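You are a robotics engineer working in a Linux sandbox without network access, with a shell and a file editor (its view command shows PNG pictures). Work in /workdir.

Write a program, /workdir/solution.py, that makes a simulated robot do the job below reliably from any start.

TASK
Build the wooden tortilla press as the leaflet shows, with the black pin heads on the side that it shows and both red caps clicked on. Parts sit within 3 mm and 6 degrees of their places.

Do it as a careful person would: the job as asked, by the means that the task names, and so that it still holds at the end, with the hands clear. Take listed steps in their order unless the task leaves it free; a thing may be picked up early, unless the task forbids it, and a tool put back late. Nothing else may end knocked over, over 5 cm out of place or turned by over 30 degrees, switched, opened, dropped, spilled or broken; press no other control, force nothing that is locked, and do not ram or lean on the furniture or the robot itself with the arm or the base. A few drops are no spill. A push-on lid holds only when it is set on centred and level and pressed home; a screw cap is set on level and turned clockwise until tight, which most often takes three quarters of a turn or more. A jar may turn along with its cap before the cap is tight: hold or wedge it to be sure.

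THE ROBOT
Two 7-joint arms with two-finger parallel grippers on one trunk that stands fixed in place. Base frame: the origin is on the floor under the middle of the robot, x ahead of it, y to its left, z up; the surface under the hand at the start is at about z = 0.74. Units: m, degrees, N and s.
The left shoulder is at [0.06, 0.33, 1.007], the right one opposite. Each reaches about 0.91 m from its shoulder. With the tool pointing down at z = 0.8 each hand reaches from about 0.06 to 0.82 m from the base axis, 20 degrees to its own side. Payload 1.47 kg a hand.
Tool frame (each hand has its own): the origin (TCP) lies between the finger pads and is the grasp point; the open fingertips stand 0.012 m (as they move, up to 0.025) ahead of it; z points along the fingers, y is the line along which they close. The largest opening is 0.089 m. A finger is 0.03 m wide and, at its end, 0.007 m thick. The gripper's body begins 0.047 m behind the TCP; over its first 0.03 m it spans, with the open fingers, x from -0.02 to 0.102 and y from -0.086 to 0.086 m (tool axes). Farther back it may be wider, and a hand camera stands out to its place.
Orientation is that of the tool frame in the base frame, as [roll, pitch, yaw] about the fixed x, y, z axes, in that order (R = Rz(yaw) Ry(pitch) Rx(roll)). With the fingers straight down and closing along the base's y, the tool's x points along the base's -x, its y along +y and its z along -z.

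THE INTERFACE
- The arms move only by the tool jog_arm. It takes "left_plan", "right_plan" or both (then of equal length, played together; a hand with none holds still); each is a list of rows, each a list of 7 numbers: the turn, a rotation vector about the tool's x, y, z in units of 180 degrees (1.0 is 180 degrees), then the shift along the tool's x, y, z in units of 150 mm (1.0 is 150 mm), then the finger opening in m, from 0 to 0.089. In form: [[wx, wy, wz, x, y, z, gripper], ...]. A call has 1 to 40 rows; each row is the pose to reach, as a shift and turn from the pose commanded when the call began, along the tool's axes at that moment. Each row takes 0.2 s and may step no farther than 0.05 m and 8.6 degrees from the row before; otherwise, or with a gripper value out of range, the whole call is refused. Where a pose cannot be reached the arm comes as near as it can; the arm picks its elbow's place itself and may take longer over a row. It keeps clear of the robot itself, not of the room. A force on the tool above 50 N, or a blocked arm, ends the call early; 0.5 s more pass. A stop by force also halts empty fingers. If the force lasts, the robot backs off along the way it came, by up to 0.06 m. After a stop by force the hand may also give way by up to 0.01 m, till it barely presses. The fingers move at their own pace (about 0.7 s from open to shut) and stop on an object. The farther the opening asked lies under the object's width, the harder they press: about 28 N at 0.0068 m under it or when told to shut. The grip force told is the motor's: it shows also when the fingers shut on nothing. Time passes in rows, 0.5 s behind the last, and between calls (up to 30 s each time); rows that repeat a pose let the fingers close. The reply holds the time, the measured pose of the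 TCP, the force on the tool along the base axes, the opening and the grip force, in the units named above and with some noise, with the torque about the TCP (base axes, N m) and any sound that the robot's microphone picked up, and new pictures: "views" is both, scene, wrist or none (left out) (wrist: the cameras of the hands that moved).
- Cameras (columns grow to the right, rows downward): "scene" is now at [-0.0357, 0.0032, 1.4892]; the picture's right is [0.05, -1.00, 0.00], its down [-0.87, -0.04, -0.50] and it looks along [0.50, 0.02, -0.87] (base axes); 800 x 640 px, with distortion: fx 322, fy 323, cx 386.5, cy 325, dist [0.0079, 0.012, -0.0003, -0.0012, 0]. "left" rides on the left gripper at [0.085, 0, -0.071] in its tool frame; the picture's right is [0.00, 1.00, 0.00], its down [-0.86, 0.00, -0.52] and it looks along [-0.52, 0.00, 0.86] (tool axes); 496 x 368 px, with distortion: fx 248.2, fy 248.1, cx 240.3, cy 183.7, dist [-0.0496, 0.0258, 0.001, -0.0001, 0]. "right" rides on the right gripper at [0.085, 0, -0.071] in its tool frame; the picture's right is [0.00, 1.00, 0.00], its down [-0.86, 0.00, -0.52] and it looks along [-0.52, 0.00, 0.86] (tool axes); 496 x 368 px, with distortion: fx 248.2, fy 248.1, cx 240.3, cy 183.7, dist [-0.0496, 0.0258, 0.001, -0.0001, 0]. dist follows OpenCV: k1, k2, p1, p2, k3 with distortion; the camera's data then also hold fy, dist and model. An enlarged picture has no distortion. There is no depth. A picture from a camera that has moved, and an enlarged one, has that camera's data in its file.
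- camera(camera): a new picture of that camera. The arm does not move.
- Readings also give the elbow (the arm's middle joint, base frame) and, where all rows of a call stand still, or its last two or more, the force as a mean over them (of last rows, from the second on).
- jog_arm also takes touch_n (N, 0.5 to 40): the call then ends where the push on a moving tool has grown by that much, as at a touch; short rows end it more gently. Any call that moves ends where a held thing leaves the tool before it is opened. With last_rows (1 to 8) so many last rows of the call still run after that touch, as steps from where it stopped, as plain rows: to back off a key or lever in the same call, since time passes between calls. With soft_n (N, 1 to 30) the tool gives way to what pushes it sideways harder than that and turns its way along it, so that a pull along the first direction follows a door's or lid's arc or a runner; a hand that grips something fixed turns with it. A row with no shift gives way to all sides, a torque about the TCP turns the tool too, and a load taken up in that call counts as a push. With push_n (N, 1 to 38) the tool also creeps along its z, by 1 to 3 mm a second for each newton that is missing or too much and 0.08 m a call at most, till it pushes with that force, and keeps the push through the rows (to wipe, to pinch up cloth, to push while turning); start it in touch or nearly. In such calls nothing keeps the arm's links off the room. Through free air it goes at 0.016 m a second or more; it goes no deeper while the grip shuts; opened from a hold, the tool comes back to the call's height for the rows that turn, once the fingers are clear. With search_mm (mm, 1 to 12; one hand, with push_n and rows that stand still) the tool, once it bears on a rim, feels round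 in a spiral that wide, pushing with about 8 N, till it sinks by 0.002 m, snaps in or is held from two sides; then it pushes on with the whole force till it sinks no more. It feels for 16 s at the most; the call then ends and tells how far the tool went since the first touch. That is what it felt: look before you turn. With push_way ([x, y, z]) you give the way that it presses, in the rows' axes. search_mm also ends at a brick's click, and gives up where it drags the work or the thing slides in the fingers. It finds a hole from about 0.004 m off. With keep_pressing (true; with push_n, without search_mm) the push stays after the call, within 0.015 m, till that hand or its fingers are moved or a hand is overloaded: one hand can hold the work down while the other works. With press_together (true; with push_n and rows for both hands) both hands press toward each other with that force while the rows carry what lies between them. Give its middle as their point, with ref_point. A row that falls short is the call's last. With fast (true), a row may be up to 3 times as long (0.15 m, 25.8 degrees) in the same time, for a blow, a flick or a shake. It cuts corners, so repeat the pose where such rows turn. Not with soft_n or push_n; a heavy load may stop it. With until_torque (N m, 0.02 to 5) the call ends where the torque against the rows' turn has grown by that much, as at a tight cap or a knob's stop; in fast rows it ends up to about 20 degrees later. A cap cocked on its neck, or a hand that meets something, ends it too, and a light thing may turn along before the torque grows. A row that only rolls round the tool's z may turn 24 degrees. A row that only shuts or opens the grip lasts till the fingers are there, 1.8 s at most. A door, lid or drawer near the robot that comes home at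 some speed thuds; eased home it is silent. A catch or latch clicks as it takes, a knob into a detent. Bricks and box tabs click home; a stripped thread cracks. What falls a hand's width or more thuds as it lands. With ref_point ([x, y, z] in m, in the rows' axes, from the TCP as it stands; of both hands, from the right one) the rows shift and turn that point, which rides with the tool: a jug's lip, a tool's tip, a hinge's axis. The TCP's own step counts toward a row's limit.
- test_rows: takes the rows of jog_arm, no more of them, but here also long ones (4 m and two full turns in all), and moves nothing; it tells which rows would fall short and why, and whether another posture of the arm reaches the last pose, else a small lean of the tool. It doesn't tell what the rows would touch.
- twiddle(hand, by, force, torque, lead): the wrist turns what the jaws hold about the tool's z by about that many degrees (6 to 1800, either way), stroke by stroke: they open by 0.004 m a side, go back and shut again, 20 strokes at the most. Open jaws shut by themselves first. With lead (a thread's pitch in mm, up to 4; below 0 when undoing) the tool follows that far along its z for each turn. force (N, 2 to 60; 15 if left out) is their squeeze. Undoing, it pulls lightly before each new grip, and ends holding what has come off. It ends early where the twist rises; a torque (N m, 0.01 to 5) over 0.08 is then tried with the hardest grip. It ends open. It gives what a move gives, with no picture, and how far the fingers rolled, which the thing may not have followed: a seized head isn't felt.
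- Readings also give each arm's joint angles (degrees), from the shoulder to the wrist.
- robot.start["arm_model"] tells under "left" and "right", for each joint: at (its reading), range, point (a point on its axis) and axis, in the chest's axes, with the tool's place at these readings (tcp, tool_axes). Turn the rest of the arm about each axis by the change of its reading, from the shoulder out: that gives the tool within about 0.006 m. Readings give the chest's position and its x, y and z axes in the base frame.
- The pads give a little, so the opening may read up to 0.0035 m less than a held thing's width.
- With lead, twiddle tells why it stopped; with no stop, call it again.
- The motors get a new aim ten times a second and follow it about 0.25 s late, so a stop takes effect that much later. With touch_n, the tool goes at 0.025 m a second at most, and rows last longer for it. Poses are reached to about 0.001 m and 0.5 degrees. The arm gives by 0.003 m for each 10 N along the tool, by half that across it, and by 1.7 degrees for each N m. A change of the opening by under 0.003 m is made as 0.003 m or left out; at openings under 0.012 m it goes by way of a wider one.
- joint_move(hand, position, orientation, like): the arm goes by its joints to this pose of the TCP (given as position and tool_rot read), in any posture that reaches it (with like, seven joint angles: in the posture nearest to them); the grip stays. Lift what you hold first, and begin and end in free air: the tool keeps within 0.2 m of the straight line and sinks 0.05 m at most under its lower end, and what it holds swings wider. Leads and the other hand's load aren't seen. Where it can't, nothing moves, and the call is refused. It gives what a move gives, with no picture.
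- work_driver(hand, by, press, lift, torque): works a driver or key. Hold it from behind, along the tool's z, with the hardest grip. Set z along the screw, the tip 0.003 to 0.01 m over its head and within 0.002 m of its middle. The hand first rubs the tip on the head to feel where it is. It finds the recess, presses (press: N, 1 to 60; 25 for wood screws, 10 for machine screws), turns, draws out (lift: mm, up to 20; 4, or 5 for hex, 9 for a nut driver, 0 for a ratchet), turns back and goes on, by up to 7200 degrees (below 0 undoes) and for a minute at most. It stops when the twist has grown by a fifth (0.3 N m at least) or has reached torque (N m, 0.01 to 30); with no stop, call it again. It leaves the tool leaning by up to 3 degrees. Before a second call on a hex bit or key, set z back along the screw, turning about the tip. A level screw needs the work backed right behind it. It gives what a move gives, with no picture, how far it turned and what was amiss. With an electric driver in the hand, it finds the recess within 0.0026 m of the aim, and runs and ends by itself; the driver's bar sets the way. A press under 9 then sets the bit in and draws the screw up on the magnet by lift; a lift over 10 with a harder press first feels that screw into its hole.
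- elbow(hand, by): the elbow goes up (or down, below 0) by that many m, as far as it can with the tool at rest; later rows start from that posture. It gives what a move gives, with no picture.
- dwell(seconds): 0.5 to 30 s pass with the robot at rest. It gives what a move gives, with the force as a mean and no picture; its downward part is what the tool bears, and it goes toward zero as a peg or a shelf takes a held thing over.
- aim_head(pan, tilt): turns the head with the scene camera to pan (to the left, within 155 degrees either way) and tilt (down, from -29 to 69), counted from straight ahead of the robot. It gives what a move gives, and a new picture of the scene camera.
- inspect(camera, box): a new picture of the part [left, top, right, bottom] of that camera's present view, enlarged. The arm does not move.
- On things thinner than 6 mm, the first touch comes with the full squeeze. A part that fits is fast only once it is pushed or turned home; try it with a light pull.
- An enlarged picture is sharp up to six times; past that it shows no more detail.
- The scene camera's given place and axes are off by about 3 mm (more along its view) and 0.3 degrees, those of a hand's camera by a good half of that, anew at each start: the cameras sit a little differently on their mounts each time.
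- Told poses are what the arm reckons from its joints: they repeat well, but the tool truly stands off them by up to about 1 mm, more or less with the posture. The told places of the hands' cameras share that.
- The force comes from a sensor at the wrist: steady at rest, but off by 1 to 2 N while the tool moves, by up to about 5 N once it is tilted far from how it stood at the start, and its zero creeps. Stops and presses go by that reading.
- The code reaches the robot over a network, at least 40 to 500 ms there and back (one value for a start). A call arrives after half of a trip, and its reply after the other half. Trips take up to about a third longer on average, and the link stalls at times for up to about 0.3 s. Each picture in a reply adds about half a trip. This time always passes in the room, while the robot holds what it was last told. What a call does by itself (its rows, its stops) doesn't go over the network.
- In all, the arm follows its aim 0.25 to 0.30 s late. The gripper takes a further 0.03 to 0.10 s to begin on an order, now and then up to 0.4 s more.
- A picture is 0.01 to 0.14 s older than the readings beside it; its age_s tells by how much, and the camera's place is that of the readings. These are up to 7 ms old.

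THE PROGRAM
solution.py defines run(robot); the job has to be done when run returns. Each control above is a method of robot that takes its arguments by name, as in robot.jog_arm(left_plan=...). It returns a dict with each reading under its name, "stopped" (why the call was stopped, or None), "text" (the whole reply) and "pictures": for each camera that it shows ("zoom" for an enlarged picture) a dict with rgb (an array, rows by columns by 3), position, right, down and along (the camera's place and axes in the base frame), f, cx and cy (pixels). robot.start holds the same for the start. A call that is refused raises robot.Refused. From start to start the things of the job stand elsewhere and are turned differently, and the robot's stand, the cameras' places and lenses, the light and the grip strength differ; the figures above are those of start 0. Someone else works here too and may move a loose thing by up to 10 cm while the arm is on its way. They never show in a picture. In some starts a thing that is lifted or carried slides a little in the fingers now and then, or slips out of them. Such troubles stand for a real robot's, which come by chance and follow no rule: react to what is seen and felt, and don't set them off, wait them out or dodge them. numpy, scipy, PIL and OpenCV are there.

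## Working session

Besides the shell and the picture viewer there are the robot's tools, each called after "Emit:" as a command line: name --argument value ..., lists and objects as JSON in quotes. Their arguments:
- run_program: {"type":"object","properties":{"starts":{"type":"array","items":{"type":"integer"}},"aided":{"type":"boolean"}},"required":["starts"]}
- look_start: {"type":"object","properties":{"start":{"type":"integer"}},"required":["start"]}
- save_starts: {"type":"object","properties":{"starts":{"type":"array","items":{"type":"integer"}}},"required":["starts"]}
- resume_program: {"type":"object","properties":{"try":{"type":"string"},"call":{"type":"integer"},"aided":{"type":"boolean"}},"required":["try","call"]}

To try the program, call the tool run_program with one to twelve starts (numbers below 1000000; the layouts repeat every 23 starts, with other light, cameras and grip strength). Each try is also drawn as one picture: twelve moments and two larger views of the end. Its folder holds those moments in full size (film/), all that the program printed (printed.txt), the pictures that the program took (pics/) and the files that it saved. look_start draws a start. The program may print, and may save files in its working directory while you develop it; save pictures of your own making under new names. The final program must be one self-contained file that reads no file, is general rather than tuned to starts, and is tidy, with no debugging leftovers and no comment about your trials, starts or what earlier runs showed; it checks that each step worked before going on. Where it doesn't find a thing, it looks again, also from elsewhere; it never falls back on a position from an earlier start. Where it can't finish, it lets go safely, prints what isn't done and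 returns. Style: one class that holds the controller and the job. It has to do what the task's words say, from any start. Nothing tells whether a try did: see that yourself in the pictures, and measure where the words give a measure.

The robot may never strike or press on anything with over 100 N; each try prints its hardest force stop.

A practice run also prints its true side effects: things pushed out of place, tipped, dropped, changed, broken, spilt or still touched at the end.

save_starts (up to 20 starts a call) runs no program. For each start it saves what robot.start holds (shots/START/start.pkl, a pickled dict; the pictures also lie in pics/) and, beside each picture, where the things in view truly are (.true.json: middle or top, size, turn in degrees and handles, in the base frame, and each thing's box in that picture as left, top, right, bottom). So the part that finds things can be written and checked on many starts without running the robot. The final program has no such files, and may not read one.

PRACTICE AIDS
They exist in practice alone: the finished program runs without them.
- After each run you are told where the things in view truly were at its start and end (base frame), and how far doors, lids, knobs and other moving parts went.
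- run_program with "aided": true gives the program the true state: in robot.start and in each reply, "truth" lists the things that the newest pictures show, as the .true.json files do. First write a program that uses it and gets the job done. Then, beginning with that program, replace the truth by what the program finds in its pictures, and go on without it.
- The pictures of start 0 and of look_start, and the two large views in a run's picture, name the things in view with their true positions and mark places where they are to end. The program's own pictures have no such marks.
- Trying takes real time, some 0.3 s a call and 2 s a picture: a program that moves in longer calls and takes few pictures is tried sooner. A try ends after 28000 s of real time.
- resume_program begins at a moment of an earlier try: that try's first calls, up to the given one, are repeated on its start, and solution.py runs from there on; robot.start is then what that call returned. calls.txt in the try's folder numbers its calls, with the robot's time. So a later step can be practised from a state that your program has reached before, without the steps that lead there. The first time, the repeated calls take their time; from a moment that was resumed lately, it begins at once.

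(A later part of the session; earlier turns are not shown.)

View /workdir/runs/001_start0/pics/001_zoom.png

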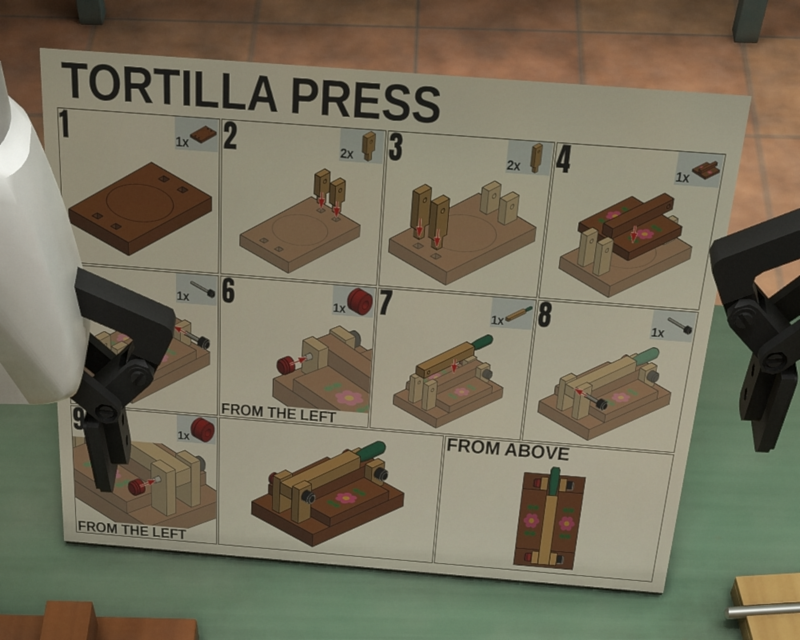

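View /workdir/runs/001_start0/pics/006_zoom.png

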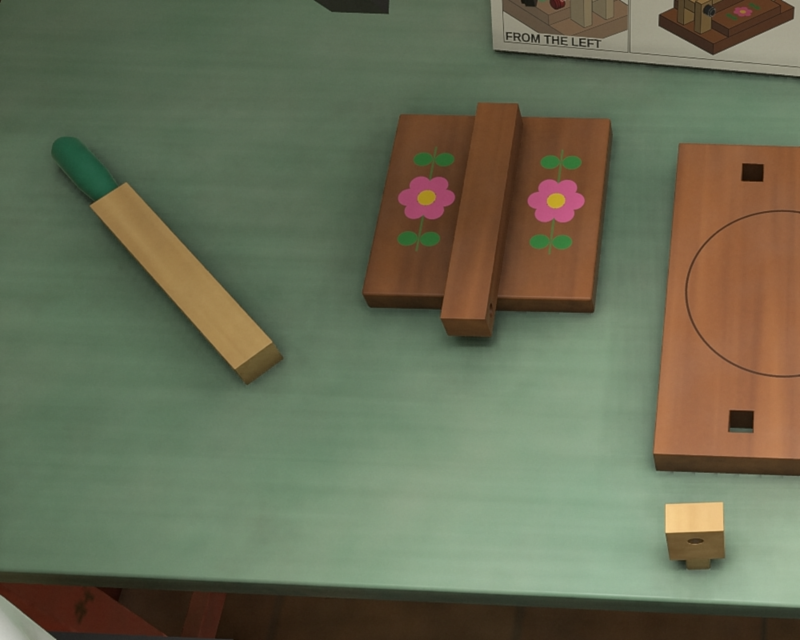

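View /workdir/runs/001_start0/pics/007_zoom.png

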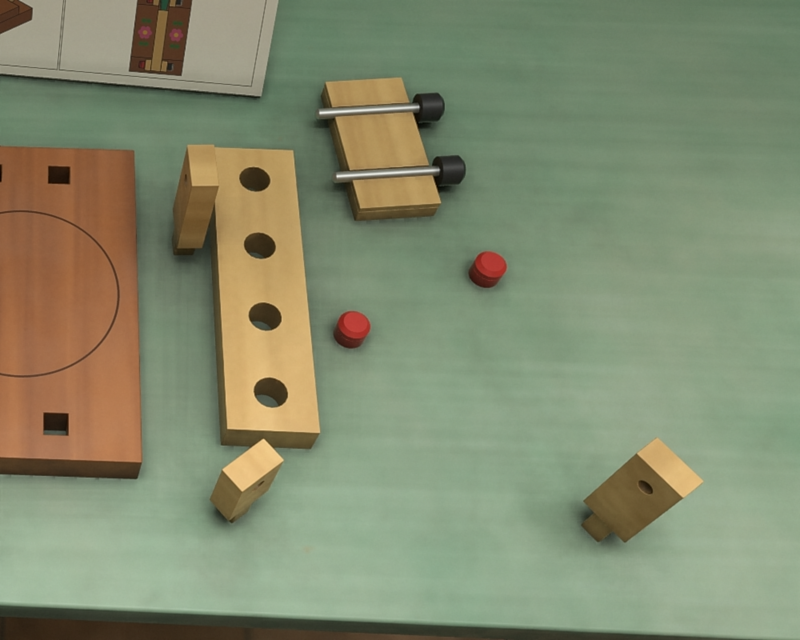

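View /workdir/runs/001_start0/film.png

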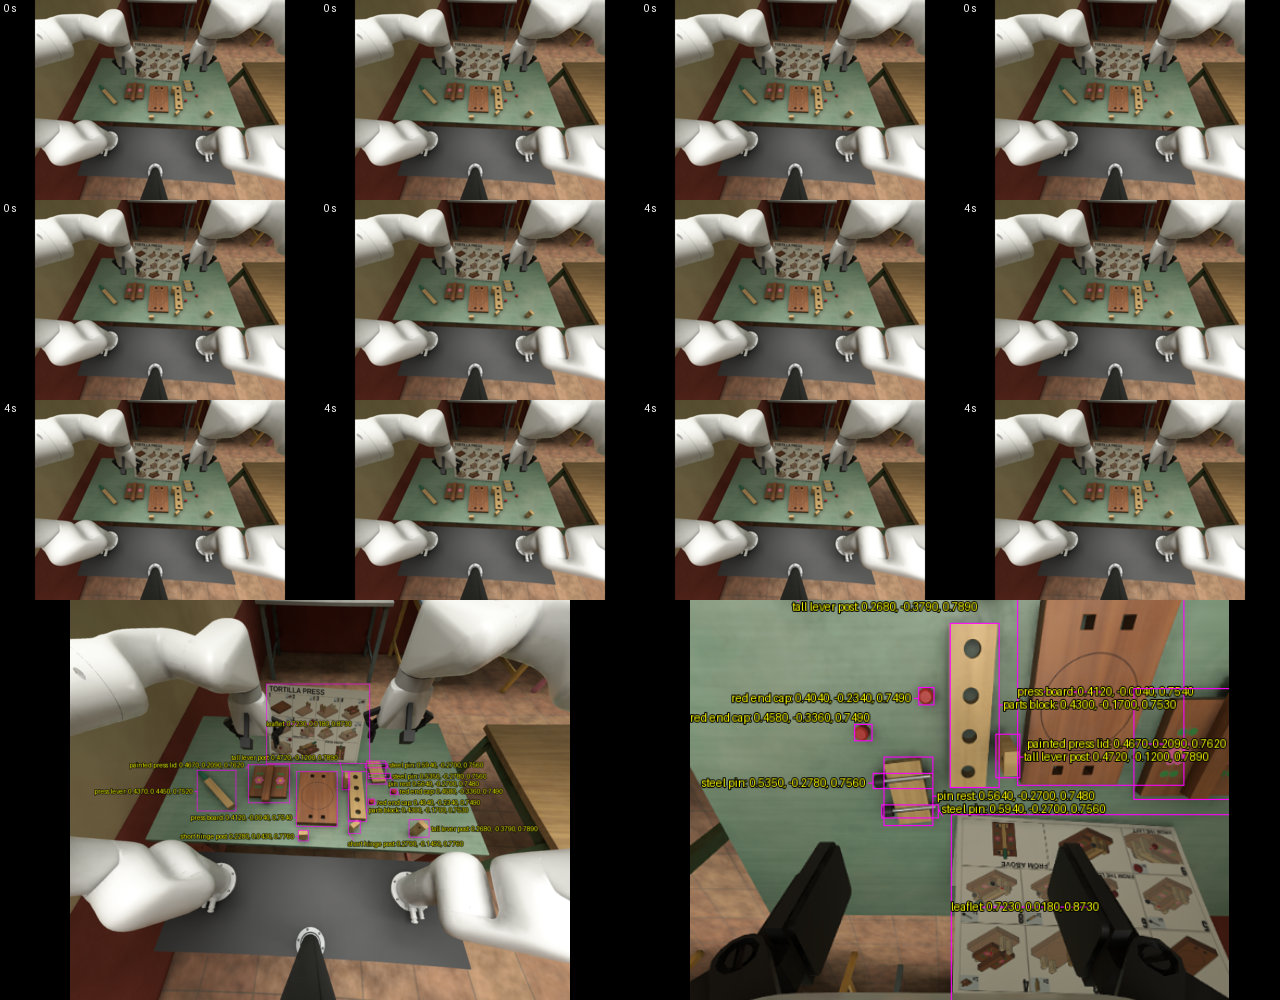

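```bash
cd /workdir; python -c "
from PIL import Image
import json
ims=[Image.open(f'runs/001_start0/pics/00{i}_zoom.png') for i in (2,3,4,5)]
W=Image.new('RGB',(1600,1280))
for i,im in enumerate(ims): W.paste(im,((i%2)*800,(i//2)*640))
W.save('pics/leaf.png')
for k in range(2):
  W=Image.new('RGB',(1800,1400))
  for i in range(6):
    im=Image.open(f'shots/{i+6*k}/pics/000_scene.png').crop((100,90,700,440)).resize((900,525))
    W.paste(im.crop((0,29,900,496)),((i%2)*900,(i//2)*467))
  W.save(f'pics/st{k}.png')
for i in range(12):
    t=json.load(open(f'shots/{i}/pics/000_scene.true.json'))
    print(i)
    for x in t['things']: print('  ',x['name'],x['centre'],x['size'],x['yaw'],x['tilt'],x['foot_top_z'], [k for k in x if k not in ('name','centre','size','yaw','tilt','foot_top_z','box')])
"
```

```text
0
   press board [0.412, -0.004, 0.754] [0.16, 0.25, 0.028] -90.0 0 [0.74, 0.768] []
   short hinge post [0.27, -0.145, 0.776] [0.018, 0.034, 0.072] 39.0 0 [0.74, 0.812] []
   short hinge post [0.228, 0.043, 0.776] [0.018, 0.034, 0.072] -175.0 0 [0.74, 0.812] []
   tall lever post [0.268, -0.379, 0.789] [0.018, 0.034, 0.098] -52.0 0 [0.74, 0.838] []
   tall lever post [0.472, -0.12, 0.789] [0.018, 0.034, 0.098] -87.0 0 [0.74, 0.838] []
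   painted press lid [0.467, 0.209, 0.762] [0.16, 0.192, 0.044] 91.0 0 [0.74, 0.784] []
   press lever [0.437, 0.445, 0.752] [0.03, 0.262, 0.024] -43.0 0 [0.74, 0.764] []
   steel pin [0.535, -0.278, 0.756] [0.022, 0.022, 0.097] -173.0 90 [0.743, 0.769] []
   steel pin [0.594, -0.27, 0.756] [0.022, 0.022, 0.097] -173.0 90 [0.743, 0.768] []
   red end cap [0.404, -0.234, 0.749] [0.022, 0.022, 0.018] -39.0 0 [0.74, 0.758] []
   red end cap [0.458, -0.336, 0.749] [0.022, 0.022, 0.018] 72.0 0 [0.74, 0.758] []
   parts block [0.43, -0.17, 0.753] [0.06, 0.23, 0.026] -90.0 0 [0.74, 0.766] []
   pin rest [0.564, -0.27, 0.748] [0.06, 0.12, 0.017] -83.0 0 [0.74, 0.757] []
   leaflet [0.723, 0.018, 0.873] [0.42, 0.193, 0.265] -94.0 0 [0.74, 1.005] []
1
   press board [0.683, 0.051, 0.754] [0.16, 0.25, 0.028] 90.0 0 [0.74, 0.768] []
   short hinge post [0.83, 0.381, 0.776] [0.018, 0.034, 0.072] 152.0 0 [0.74, 0.812] []
   short hinge post [0.736, 0.162, 0.776] [0.018, 0.034, 0.072] 97.0 0 [0.74, 0.812] []
   tall lever post [0.461, 0.222, 0.789] [0.018, 0.034, 0.098] -144.0 0 [0.74, 0.838] []
   tall lever post [0.436, 0.335, 0.789] [0.018, 0.034, 0.098] -133.0 0 [0.74, 0.838] []
   painted press lid [0.621, -0.169, 0.762] [0.16, 0.192, 0.044] 89.0 0 [0.74, 0.784] []
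   press lever [0.621, -0.355, 0.752] [0.03, 0.262, 0.024] -121.0 0 [0.74, 0.764] []
   steel pin [0.678, 0.338, 0.756] [0.022, 0.022, 0.097] -1.0 90 [0.743, 0.769] []
   steel pin [0.618, 0.338, 0.756] [0.022, 0.022, 0.097] -1.0 90 [0.743, 0.768] []
   red end cap [0.831, 0.218, 0.749] [0.022, 0.022, 0.018] -54.0 0 [0.74, 0.758] []
   red end cap [0.505, 0.365, 0.749] [0.022, 0.022, 0.018] 175.0 0 [0.74, 0.758] []
   leaflet [0.38, -0.032, 0.873] [0.42, 0.193, 0.265] 95.0 0 [0.74, 1.005] []
   pin rest [0.648, 0.333, 0.748] [0.06, 0.12, 0.017] 89.0 0 [0.74, 0.757] []
   parts block [0.67, 0.22, 0.753] [0.06, 0.23, 0.026] 90.0 0 [0.74, 0.766] []
2
   press board [0.651, -0.026, 0.754] [0.16, 0.25, 0.028] 97.0 0 [0.74, 0.768] []
   short hinge post [0.828, -0.104, 0.776] [0.018, 0.034, 0.072] -75.0 0 [0.74, 0.812] []
   short hinge post [0.804, 0.283, 0.776] [0.018, 0.034, 0.072] -70.0 0 [0.74, 0.812] []
   tall lever post [0.633, 0.355, 0.789] [0.018, 0.034, 0.098] -164.0 0 [0.74, 0.838] []
   tall lever post [0.736, 0.195, 0.789] [0.018, 0.034, 0.098] -16.0 0 [0.74, 0.838] []
   painted press lid [0.686, -0.292, 0.762] [0.16, 0.192, 0.044] -139.0 0 [0.74, 0.784] []
   press lever [0.582, -0.525, 0.752] [0.03, 0.262, 0.024] -77.0 0 [0.74, 0.764] []
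   steel pin [0.616, 0.249, 0.756] [0.022, 0.022, 0.097] -9.0 90 [0.743, 0.769] []
   steel pin [0.557, 0.258, 0.756] [0.022, 0.022, 0.097] -9.0 90 [0.743, 0.768] []
   red end cap [0.745, 0.278, 0.749] [0.022, 0.022, 0.018] 11.0 0 [0.74, 0.758] []
   red end cap [0.571, 0.361, 0.749] [0.022, 0.022, 0.018] -173.0 0 [0.74, 0.758] []
   leaflet [0.372, -0.096, 0.873] [0.42, 0.193, 0.265] 95.0 0 [0.74, 1.005] []
3
   press board [0.57, -0.052, 0.754] [0.16, 0.25, 0.028] -106.0 0 [0.74, 0.768] []
   short hinge post [0.617, -0.515, 0.776] [0.018, 0.034, 0.072] 32.0 0 [0.74, 0.812] []
   short hinge post [0.464, -0.315, 0.776] [0.018, 0.034, 0.072] 83.0 0 [0.74, 0.812] []
   tall lever post [0.726, -0.338, 0.789] [0.018, 0.034, 0.098] 133.0 0 [0.74, 0.838] []
   tall lever post [0.748, -0.005, 0.789] [0.018, 0.034, 0.098] 174.0 0 [0.74, 0.838] []
   painted press lid [0.486, 0.179, 0.762] [0.16, 0.192, 0.044] 79.0 0 [0.74, 0.784] []
   press lever [0.612, 0.345, 0.752] [0.03, 0.262, 0.024] -84.0 0 [0.74, 0.764] []
   steel pin [0.563, -0.342, 0.756] [0.022, 0.022, 0.097] 170.0 90 [0.743, 0.769] []
   steel pin [0.622, -0.352, 0.756] [0.022, 0.022, 0.097] 170.0 90 [0.743, 0.768] []
   red end cap [0.39, -0.084, 0.749] [0.022, 0.022, 0.018] 158.0 0 [0.74, 0.758] []
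   red end cap [0.41, -0.225, 0.749] [0.022, 0.022, 0.018] -18.0 0 [0.74, 0.758] []
   parts block [0.58, -0.22, 0.753] [0.06, 0.23, 0.026] -90.0 0 [0.74, 0.766] []
   pin rest [0.594, -0.343, 0.748] [0.06, 0.12, 0.017] -100.0 0 [0.74, 0.757] []
4
   press board [0.713, -0.046, 0.754] [0.16, 0.25, 0.028] 89.0 0 [0.74, 0.768] []
   short hinge post [0.518, 0.027, 0.776] [0.018, 0.034, 0.072] -52.0 0 [0.74, 0.812] []
   short hinge post [0.615, 0.344, 0.776] [0.018, 0.034, 0.072] 100.0 0 [0.74, 0.812] []
   tall lever post [0.843, 0.311, 0.789] [0.018, 0.034, 0.098] -53.0 0 [0.74, 0.838] []
   tall lever post [0.456, 0.122, 0.789] [0.018, 0.034, 0.098] -55.0 0 [0.74, 0.838] []
   painted press lid [0.777, -0.299, 0.762] [0.16, 0.192, 0.044] -62.0 0 [0.74, 0.784] []
   press lever [0.69, -0.5, 0.752] [0.03, 0.262, 0.024] 85.0 0 [0.74, 0.764] []
   steel pin [0.716, 0.273, 0.756] [0.022, 0.022, 0.097] 16.0 90 [0.743, 0.769] []
   steel pin [0.658, 0.257, 0.756] [0.022, 0.022, 0.097] 16.0 90 [0.743, 0.768] []
   red end cap [0.834, 0.191, 0.749] [0.022, 0.022, 0.018] 28.0 0 [0.74, 0.758] []
   red end cap [0.476, 0.345, 0.749] [0.022, 0.022, 0.018] 36.0 0 [0.74, 0.758] []
   leaflet [0.305, -0.168, 0.873] [0.42, 0.193, 0.265] 88.0 0 [0.74, 1.005] []
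   pin rest [0.688, 0.261, 0.748] [0.06, 0.12, 0.017] 105.0 0 [0.74, 0.757] []
   parts block [0.67, 0.12, 0.753] [0.06, 0.23, 0.026] 90.0 0 [0.74, 0.766] []
5
   press board [0.698, 0.026, 0.754] [0.16, 0.25, 0.028] 82.0 0 [0.74, 0.768] []
   short hinge post [0.593, 0.309, 0.776] [0.018, 0.034, 0.072] 92.0 0 [0.74, 0.812] []
   short hinge post [0.594, 0.476, 0.776] [0.018, 0.034, 0.072] 6.0 0 [0.74, 0.812] []
   tall lever post [0.709, 0.154, 0.789] [0.018, 0.034, 0.098] 62.0 0 [0.74, 0.838] []
   tall lever post [0.839, 0.207, 0.789] [0.018, 0.034, 0.098] 179.0 0 [0.74, 0.838] []
   painted press lid [0.677, -0.169, 0.762] [0.16, 0.192, 0.044] 92.0 0 [0.74, 0.784] []
   press lever [0.764, -0.431, 0.752] [0.03, 0.262, 0.024] 161.0 0 [0.74, 0.764] []
   steel pin [0.709, 0.376, 0.756] [0.022, 0.022, 0.097] 1.0 90 [0.743, 0.769] []
   steel pin [0.649, 0.375, 0.756] [0.022, 0.022, 0.097] 1.0 90 [0.743, 0.768] []
   red end cap [0.738, 0.455, 0.749] [0.022, 0.022, 0.018] -118.0 0 [0.74, 0.758] []
   red end cap [0.527, 0.057, 0.749] [0.022, 0.022, 0.018] 101.0 0 [0.74, 0.758] []
6
   press board [0.613, 0.043, 0.754] [0.16, 0.25, 0.028] -94.0 0 [0.74, 0.768] []
   short hinge post [0.739, -0.194, 0.776] [0.018, 0.034, 0.072] 54.0 0 [0.74, 0.812] []
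   short hinge post [0.499, -0.071, 0.757] [0.018, 0.034, 0.072] 72.0 90 [0.74, 0.774] []
   tall lever post [0.62, 0.16, 0.789] [0.018, 0.034, 0.098] -81.0 0 [0.74, 0.838] []
   tall lever post [0.693, -0.286, 0.789] [0.018, 0.034, 0.098] 173.0 0 [0.74, 0.838] []
   painted press lid [0.578, 0.27, 0.762] [0.16, 0.192, 0.044] -90.0 0 [0.74, 0.784] []
   press lever [0.558, 0.464, 0.752] [0.03, 0.262, 0.024] 122.0 0 [0.74, 0.764] []
   steel pin [0.531, -0.251, 0.756] [0.022, 0.022, 0.097] 179.0 90 [0.743, 0.769] []
   steel pin [0.591, -0.252, 0.756] [0.022, 0.022, 0.097] 179.0 90 [0.743, 0.768] []
   red end cap [0.468, -0.199, 0.749] [0.022, 0.022, 0.018] 96.0 0 [0.74, 0.758] []
   red end cap [0.4, -0.018, 0.749] [0.022, 0.022, 0.018] 24.0 0 [0.74, 0.758] []
   pin rest [0.562, -0.247, 0.748] [0.06, 0.12, 0.017] -91.0 0 [0.74, 0.757] []
   parts block [0.58, -0.12, 0.753] [0.06, 0.23, 0.026] -90.0 0 [0.74, 0.766] []
7
   press board [0.416, 0.094, 0.754] [0.16, 0.25, 0.028] -82.0 0 [0.74, 0.768] []
   short hinge post [0.31, -0.198, 0.776] [0.018, 0.034, 0.072] 69.0 0 [0.74, 0.812] []
   short hinge post [0.619, -0.272, 0.776] [0.018, 0.034, 0.072] -60.0 0 [0.74, 0.812] []
   tall lever post [0.515, -0.304, 0.789] [0.018, 0.034, 0.098] -3.0 0 [0.74, 0.838] []
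   tall lever post [0.443, -0.121, 0.789] [0.018, 0.034, 0.098] -92.0 0 [0.74, 0.838] []
   painted press lid [0.509, 0.373, 0.762] [0.16, 0.192, 0.044] -121.0 0 [0.74, 0.784] []
   press lever [0.301, 0.485, 0.752] [0.03, 0.262, 0.024] 8.0 0 [0.74, 0.764] []
   steel pin [0.47, -0.202, 0.756] [0.022, 0.022, 0.097] 177.0 90 [0.743, 0.769] []
   steel pin [0.53, -0.205, 0.756] [0.022, 0.022, 0.097] 177.0 90 [0.743, 0.768] []
   red end cap [0.659, -0.026, 0.749] [0.022, 0.022, 0.018] 90.0 0 [0.74, 0.758] []
   red end cap [0.321, -0.336, 0.749] [0.022, 0.022, 0.018] 75.0 0 [0.74, 0.758] []
   pin rest [0.5, -0.199, 0.748] [0.06, 0.12, 0.017] -93.0 0 [0.74, 0.757] []
   parts block [0.43, -0.07, 0.753] [0.06, 0.23, 0.026] -90.0 0 [0.74, 0.766] []
   leaflet [0.789, 0.014, 0.873] [0.42, 0.193, 0.265] -90.0 0 [0.74, 1.005] []
8
   press board [0.553, -0.015, 0.754] [0.16, 0.25, 0.028] -90.0 0 [0.74, 0.768] []
   short hinge post [0.348, 0.112, 0.776] [0.018, 0.034, 0.072] 70.0 0 [0.74, 0.812] []
   short hinge post [0.355, 0.004, 0.776] [0.018, 0.034, 0.072] -132.0 0 [0.74, 0.812] []
   tall lever post [0.441, -0.225, 0.789] [0.018, 0.034, 0.098] -90.0 0 [0.74, 0.838] []
   tall lever post [0.608, -0.235, 0.789] [0.018, 0.034, 0.098] 15.0 0 [0.74, 0.838] []
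   painted press lid [0.647, 0.211, 0.762] [0.16, 0.192, 0.044] -87.0 0 [0.74, 0.784] []
   press lever [0.439, 0.428, 0.752] [0.03, 0.262, 0.024] -25.0 0 [0.74, 0.764] []
   steel pin [0.622, -0.325, 0.756] [0.022, 0.022, 0.097] 178.0 90 [0.743, 0.769] []
   steel pin [0.682, -0.327, 0.756] [0.022, 0.022, 0.097] 178.0 90 [0.743, 0.768] []
   red end cap [0.696, -0.211, 0.749] [0.022, 0.022, 0.018] -38.0 0 [0.74, 0.758] []
   red end cap [0.38, -0.235, 0.749] [0.022, 0.022, 0.018] -28.0 0 [0.74, 0.758] []
   parts block [0.53, -0.17, 0.753] [0.06, 0.23, 0.026] -90.0 0 [0.74, 0.766] []
   pin rest [0.652, -0.322, 0.748] [0.06, 0.12, 0.017] -92.0 0 [0.74, 0.757] []
9
   press board [0.625, 0.02, 0.754] [0.16, 0.25, 0.028] -87.0 0 [0.74, 0.768] []
   short hinge post [0.848, 0.008, 0.776] [0.018, 0.034, 0.072] 134.0 0 [0.74, 0.812] []
   short hinge post [0.735, 0.3, 0.776] [0.018, 0.034, 0.072] 109.0 0 [0.74, 0.812] []
   tall lever post [0.405, 0.248, 0.789] [0.018, 0.034, 0.098] 166.0 0 [0.74, 0.838] []
   tall lever post [0.723, 0.398, 0.789] [0.018, 0.034, 0.098] -121.0 0 [0.74, 0.838] []
   painted press lid [0.714, -0.211, 0.762] [0.16, 0.192, 0.044] -58.0 0 [0.74, 0.784] []
   press lever [0.735, -0.378, 0.752] [0.03, 0.262, 0.024] 87.0 0 [0.74, 0.764] []
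   steel pin [0.648, 0.321, 0.756] [0.022, 0.022, 0.097] 28.0 90 [0.743, 0.769] []
   steel pin [0.594, 0.294, 0.756] [0.022, 0.022, 0.097] 28.0 90 [0.743, 0.768] []
   red end cap [0.789, 0.047, 0.749] [0.022, 0.022, 0.018] -18.0 0 [0.74, 0.758] []
   red end cap [0.774, 0.347, 0.749] [0.022, 0.022, 0.018] 125.0 0 [0.74, 0.758] []
   leaflet [0.353, -0.008, 0.873] [0.42, 0.193, 0.265] 94.0 0 [0.74, 1.005] []
   pin rest [0.623, 0.303, 0.748] [0.06, 0.12, 0.017] 117.0 0 [0.74, 0.757] []
   parts block [0.67, 0.17, 0.753] [0.06, 0.23, 0.026] 90.0 0 [0.74, 0.766] []
10
   press board [0.568, -0.063, 0.754] [0.16, 0.25, 0.028] -90.0 0 [0.74, 0.768] []
   short hinge post [0.735, -0.161, 0.776] [0.018, 0.034, 0.072] 135.0 0 [0.74, 0.812] []
   short hinge post [0.545, -0.281, 0.776] [0.018, 0.034, 0.072] 147.0 0 [0.74, 0.812] []
   tall lever post [0.735, -0.099, 0.789] [0.018, 0.034, 0.098] 145.0 0 [0.74, 0.838] []
   tall lever post [0.491, -0.141, 0.777] [0.018, 0.034, 0.098] 90.0 90 [0.768, 0.786] []
   painted press lid [0.611, 0.158, 0.762] [0.16, 0.192, 0.044] 111.0 0 [0.74, 0.784] []
   press lever [0.619, 0.411, 0.752] [0.03, 0.262, 0.024] -74.0 0 [0.74, 0.764] []
   steel pin [0.616, -0.403, 0.756] [0.022, 0.022, 0.097] -157.0 90 [0.743, 0.769] []
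   steel pin [0.672, -0.379, 0.756] [0.022, 0.022, 0.097] -157.0 90 [0.743, 0.768] []
   red end cap [0.506, -0.383, 0.749] [0.022, 0.022, 0.018] -65.0 0 [0.74, 0.758] []
   red end cap [0.41, -0.139, 0.749] [0.022, 0.022, 0.018] -135.0 0 [0.74, 0.758] []
   pin rest [0.643, -0.387, 0.748] [0.06, 0.12, 0.017] -67.0 0 [0.74, 0.757] []
   parts block [0.58, -0.221, 0.753] [0.06, 0.23, 0.026] -90.0 0 [0.74, 0.766] []
11
   press board [0.39, -0.033, 0.754] [0.16, 0.25, 0.028] -88.0 0 [0.74, 0.768] []
   short hinge post [0.57, -0.221, 0.749] [0.018, 0.034, 0.072] 132.0 90 [0.74, 0.758] []
   short hinge post [0.598, 0.055, 0.776] [0.018, 0.034, 0.072] -122.0 0 [0.74, 0.812] []
   tall lever post [0.415, -0.437, 0.789] [0.018, 0.034, 0.098] 166.0 0 [0.74, 0.838] []
   tall lever post [0.59, -0.128, 0.789] [0.018, 0.034, 0.098] 157.0 0 [0.74, 0.838] []
   painted press lid [0.534, 0.223, 0.762] [0.16, 0.192, 0.044] -119.0 0 [0.74, 0.784] []
   press lever [0.332, 0.31, 0.752] [0.03, 0.262, 0.024] -13.0 0 [0.74, 0.764] []
   steel pin [0.54, -0.303, 0.756] [0.022, 0.022, 0.097] 4.0 90 [0.743, 0.769] []
   steel pin [0.6, -0.298, 0.756] [0.022, 0.022, 0.097] -177.0 90 [0.743, 0.769] []
   red end cap [0.341, -0.389, 0.749] [0.022, 0.022, 0.018] -113.0 0 [0.74, 0.758] []
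   red end cap [0.34, -0.237, 0.749] [0.022, 0.022, 0.018] -167.0 0 [0.74, 0.758] []
   parts block [0.427, -0.165, 0.753] [0.06, 0.23, 0.026] -91.0 0 [0.74, 0.766] []
   pin rest [0.569, -0.295, 0.748] [0.06, 0.12, 0.017] -86.0 0 [0.74, 0.757] []
   leaflet [0.783, 0.036, 0.873] [0.42, 0.193, 0.265] -92.0 0 [0.74, 1.005] []
```

View /workdir/pics/leaf.png

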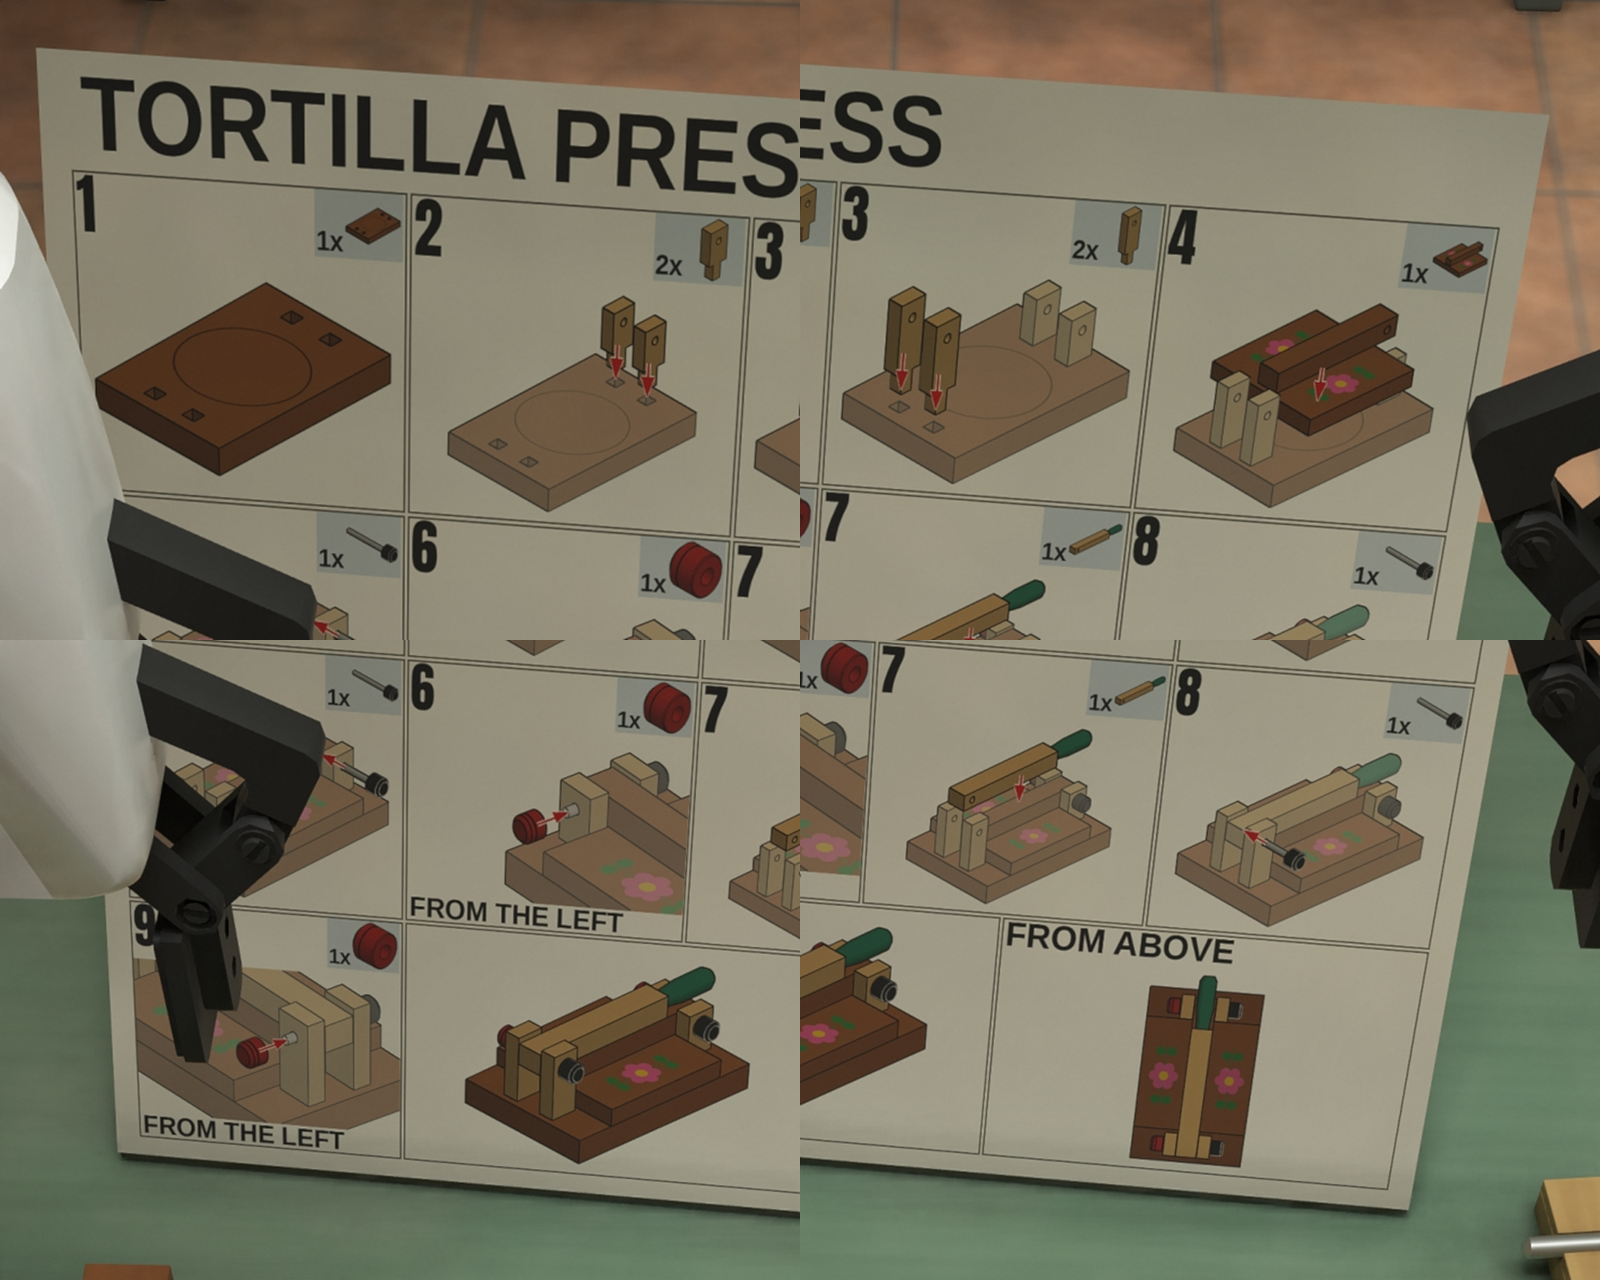

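View /workdir/pics/st0.png

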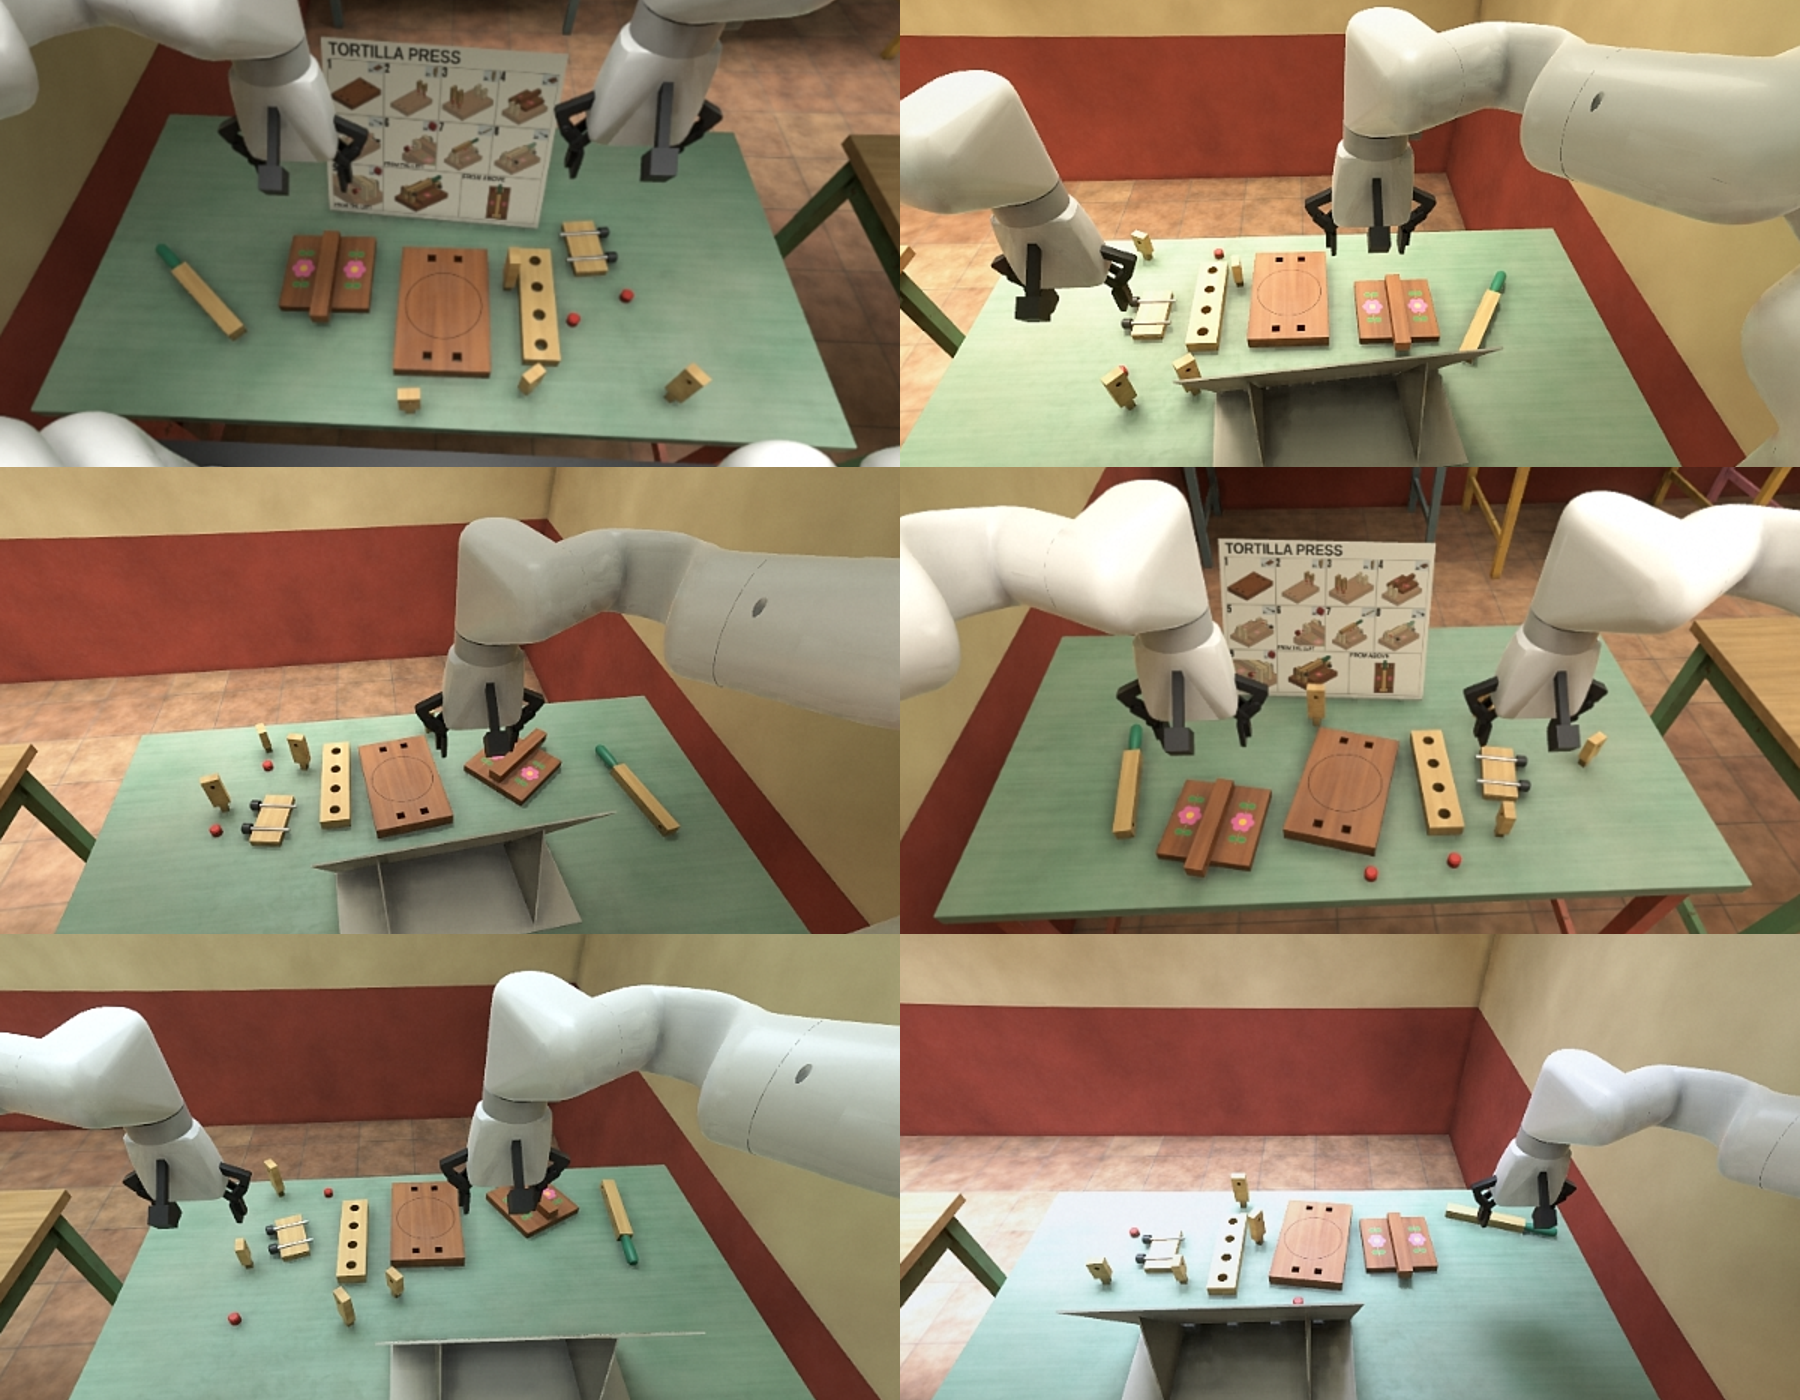

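View /workdir/pics/st1.png

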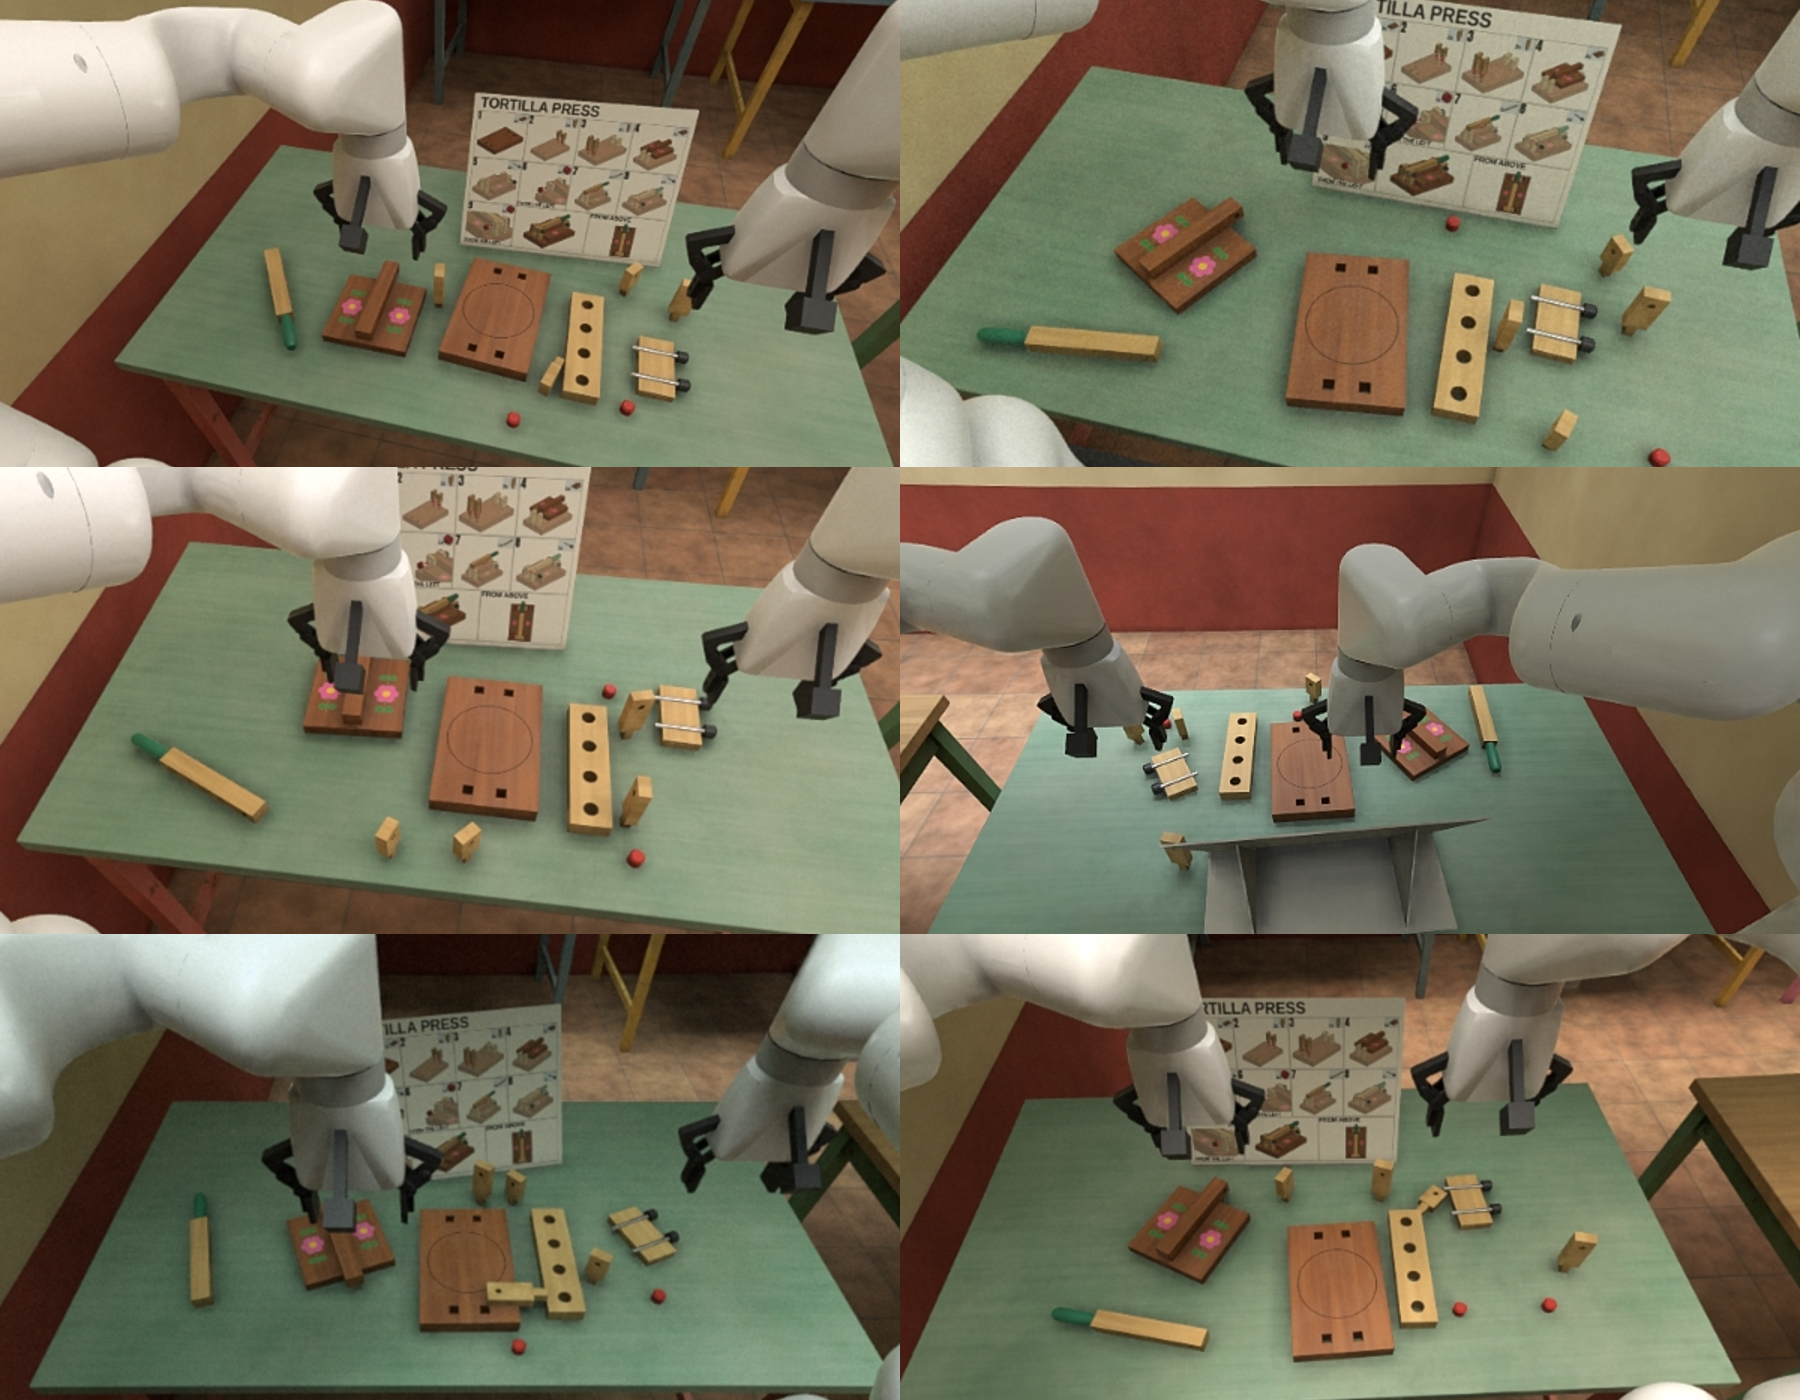

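Emit:
save_starts --starts '[12,13,14,15,16,17,18,19,20,21,22,23,24,29,33,34]'

```text
shots/12: start.pkl, pics/000_scene.true.json, pics/000_right.true.json, pics/000_left.true.json
shots/13: start.pkl, pics/000_scene.true.json, pics/000_right.true.json, pics/000_left.true.json
shots/14: start.pkl, pics/000_scene.true.json, pics/000_right.true.json, pics/000_left.true.json
shots/15: start.pkl, pics/000_scene.true.json, pics/000_right.true.json, pics/000_left.true.json
shots/16: start.pkl, pics/000_scene.true.json, pics/000_right.true.json, pics/000_left.true.json
shots/17: start.pkl, pics/000_scene.true.json, pics/000_right.true.json, pics/000_left.true.json
shots/18: start.pkl, pics/000_scene.true.json, pics/000_right.true.json, pics/000_left.true.json
shots/19: start.pkl, pics/000_scene.true.json, pics/000_right.true.json, pics/000_left.true.json
shots/20: start.pkl, pics/000_scene.true.json, pics/000_right.true.json, pics/000_left.true.json
shots/21: start.pkl, pics/000_scene.true.json, pics/000_right.true.json, pics/000_left.true.json
shots/22: start.pkl, pics/000_scene.true.json, pics/000_right.true.json, pics/000_left.true.json
shots/23: start.pkl, pics/000_scene.true.json, pics/000_right.true.json, pics/000_left.true.json
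shots/24: start.pkl, pics/000_scene.true.json, pics/000_right.true.json, pics/000_left.true.json
shots/29: start.pkl, pics/000_scene.true.json, pics/000_right.true.json, pics/000_left.true.json
shots/33: start.pkl, pics/000_scene.true.json, pics/000_right.true.json, pics/000_left.true.json
shots/34: start.pkl, pics/000_scene.true.json, pics/000_right.true.json, pics/000_left.true.json
```

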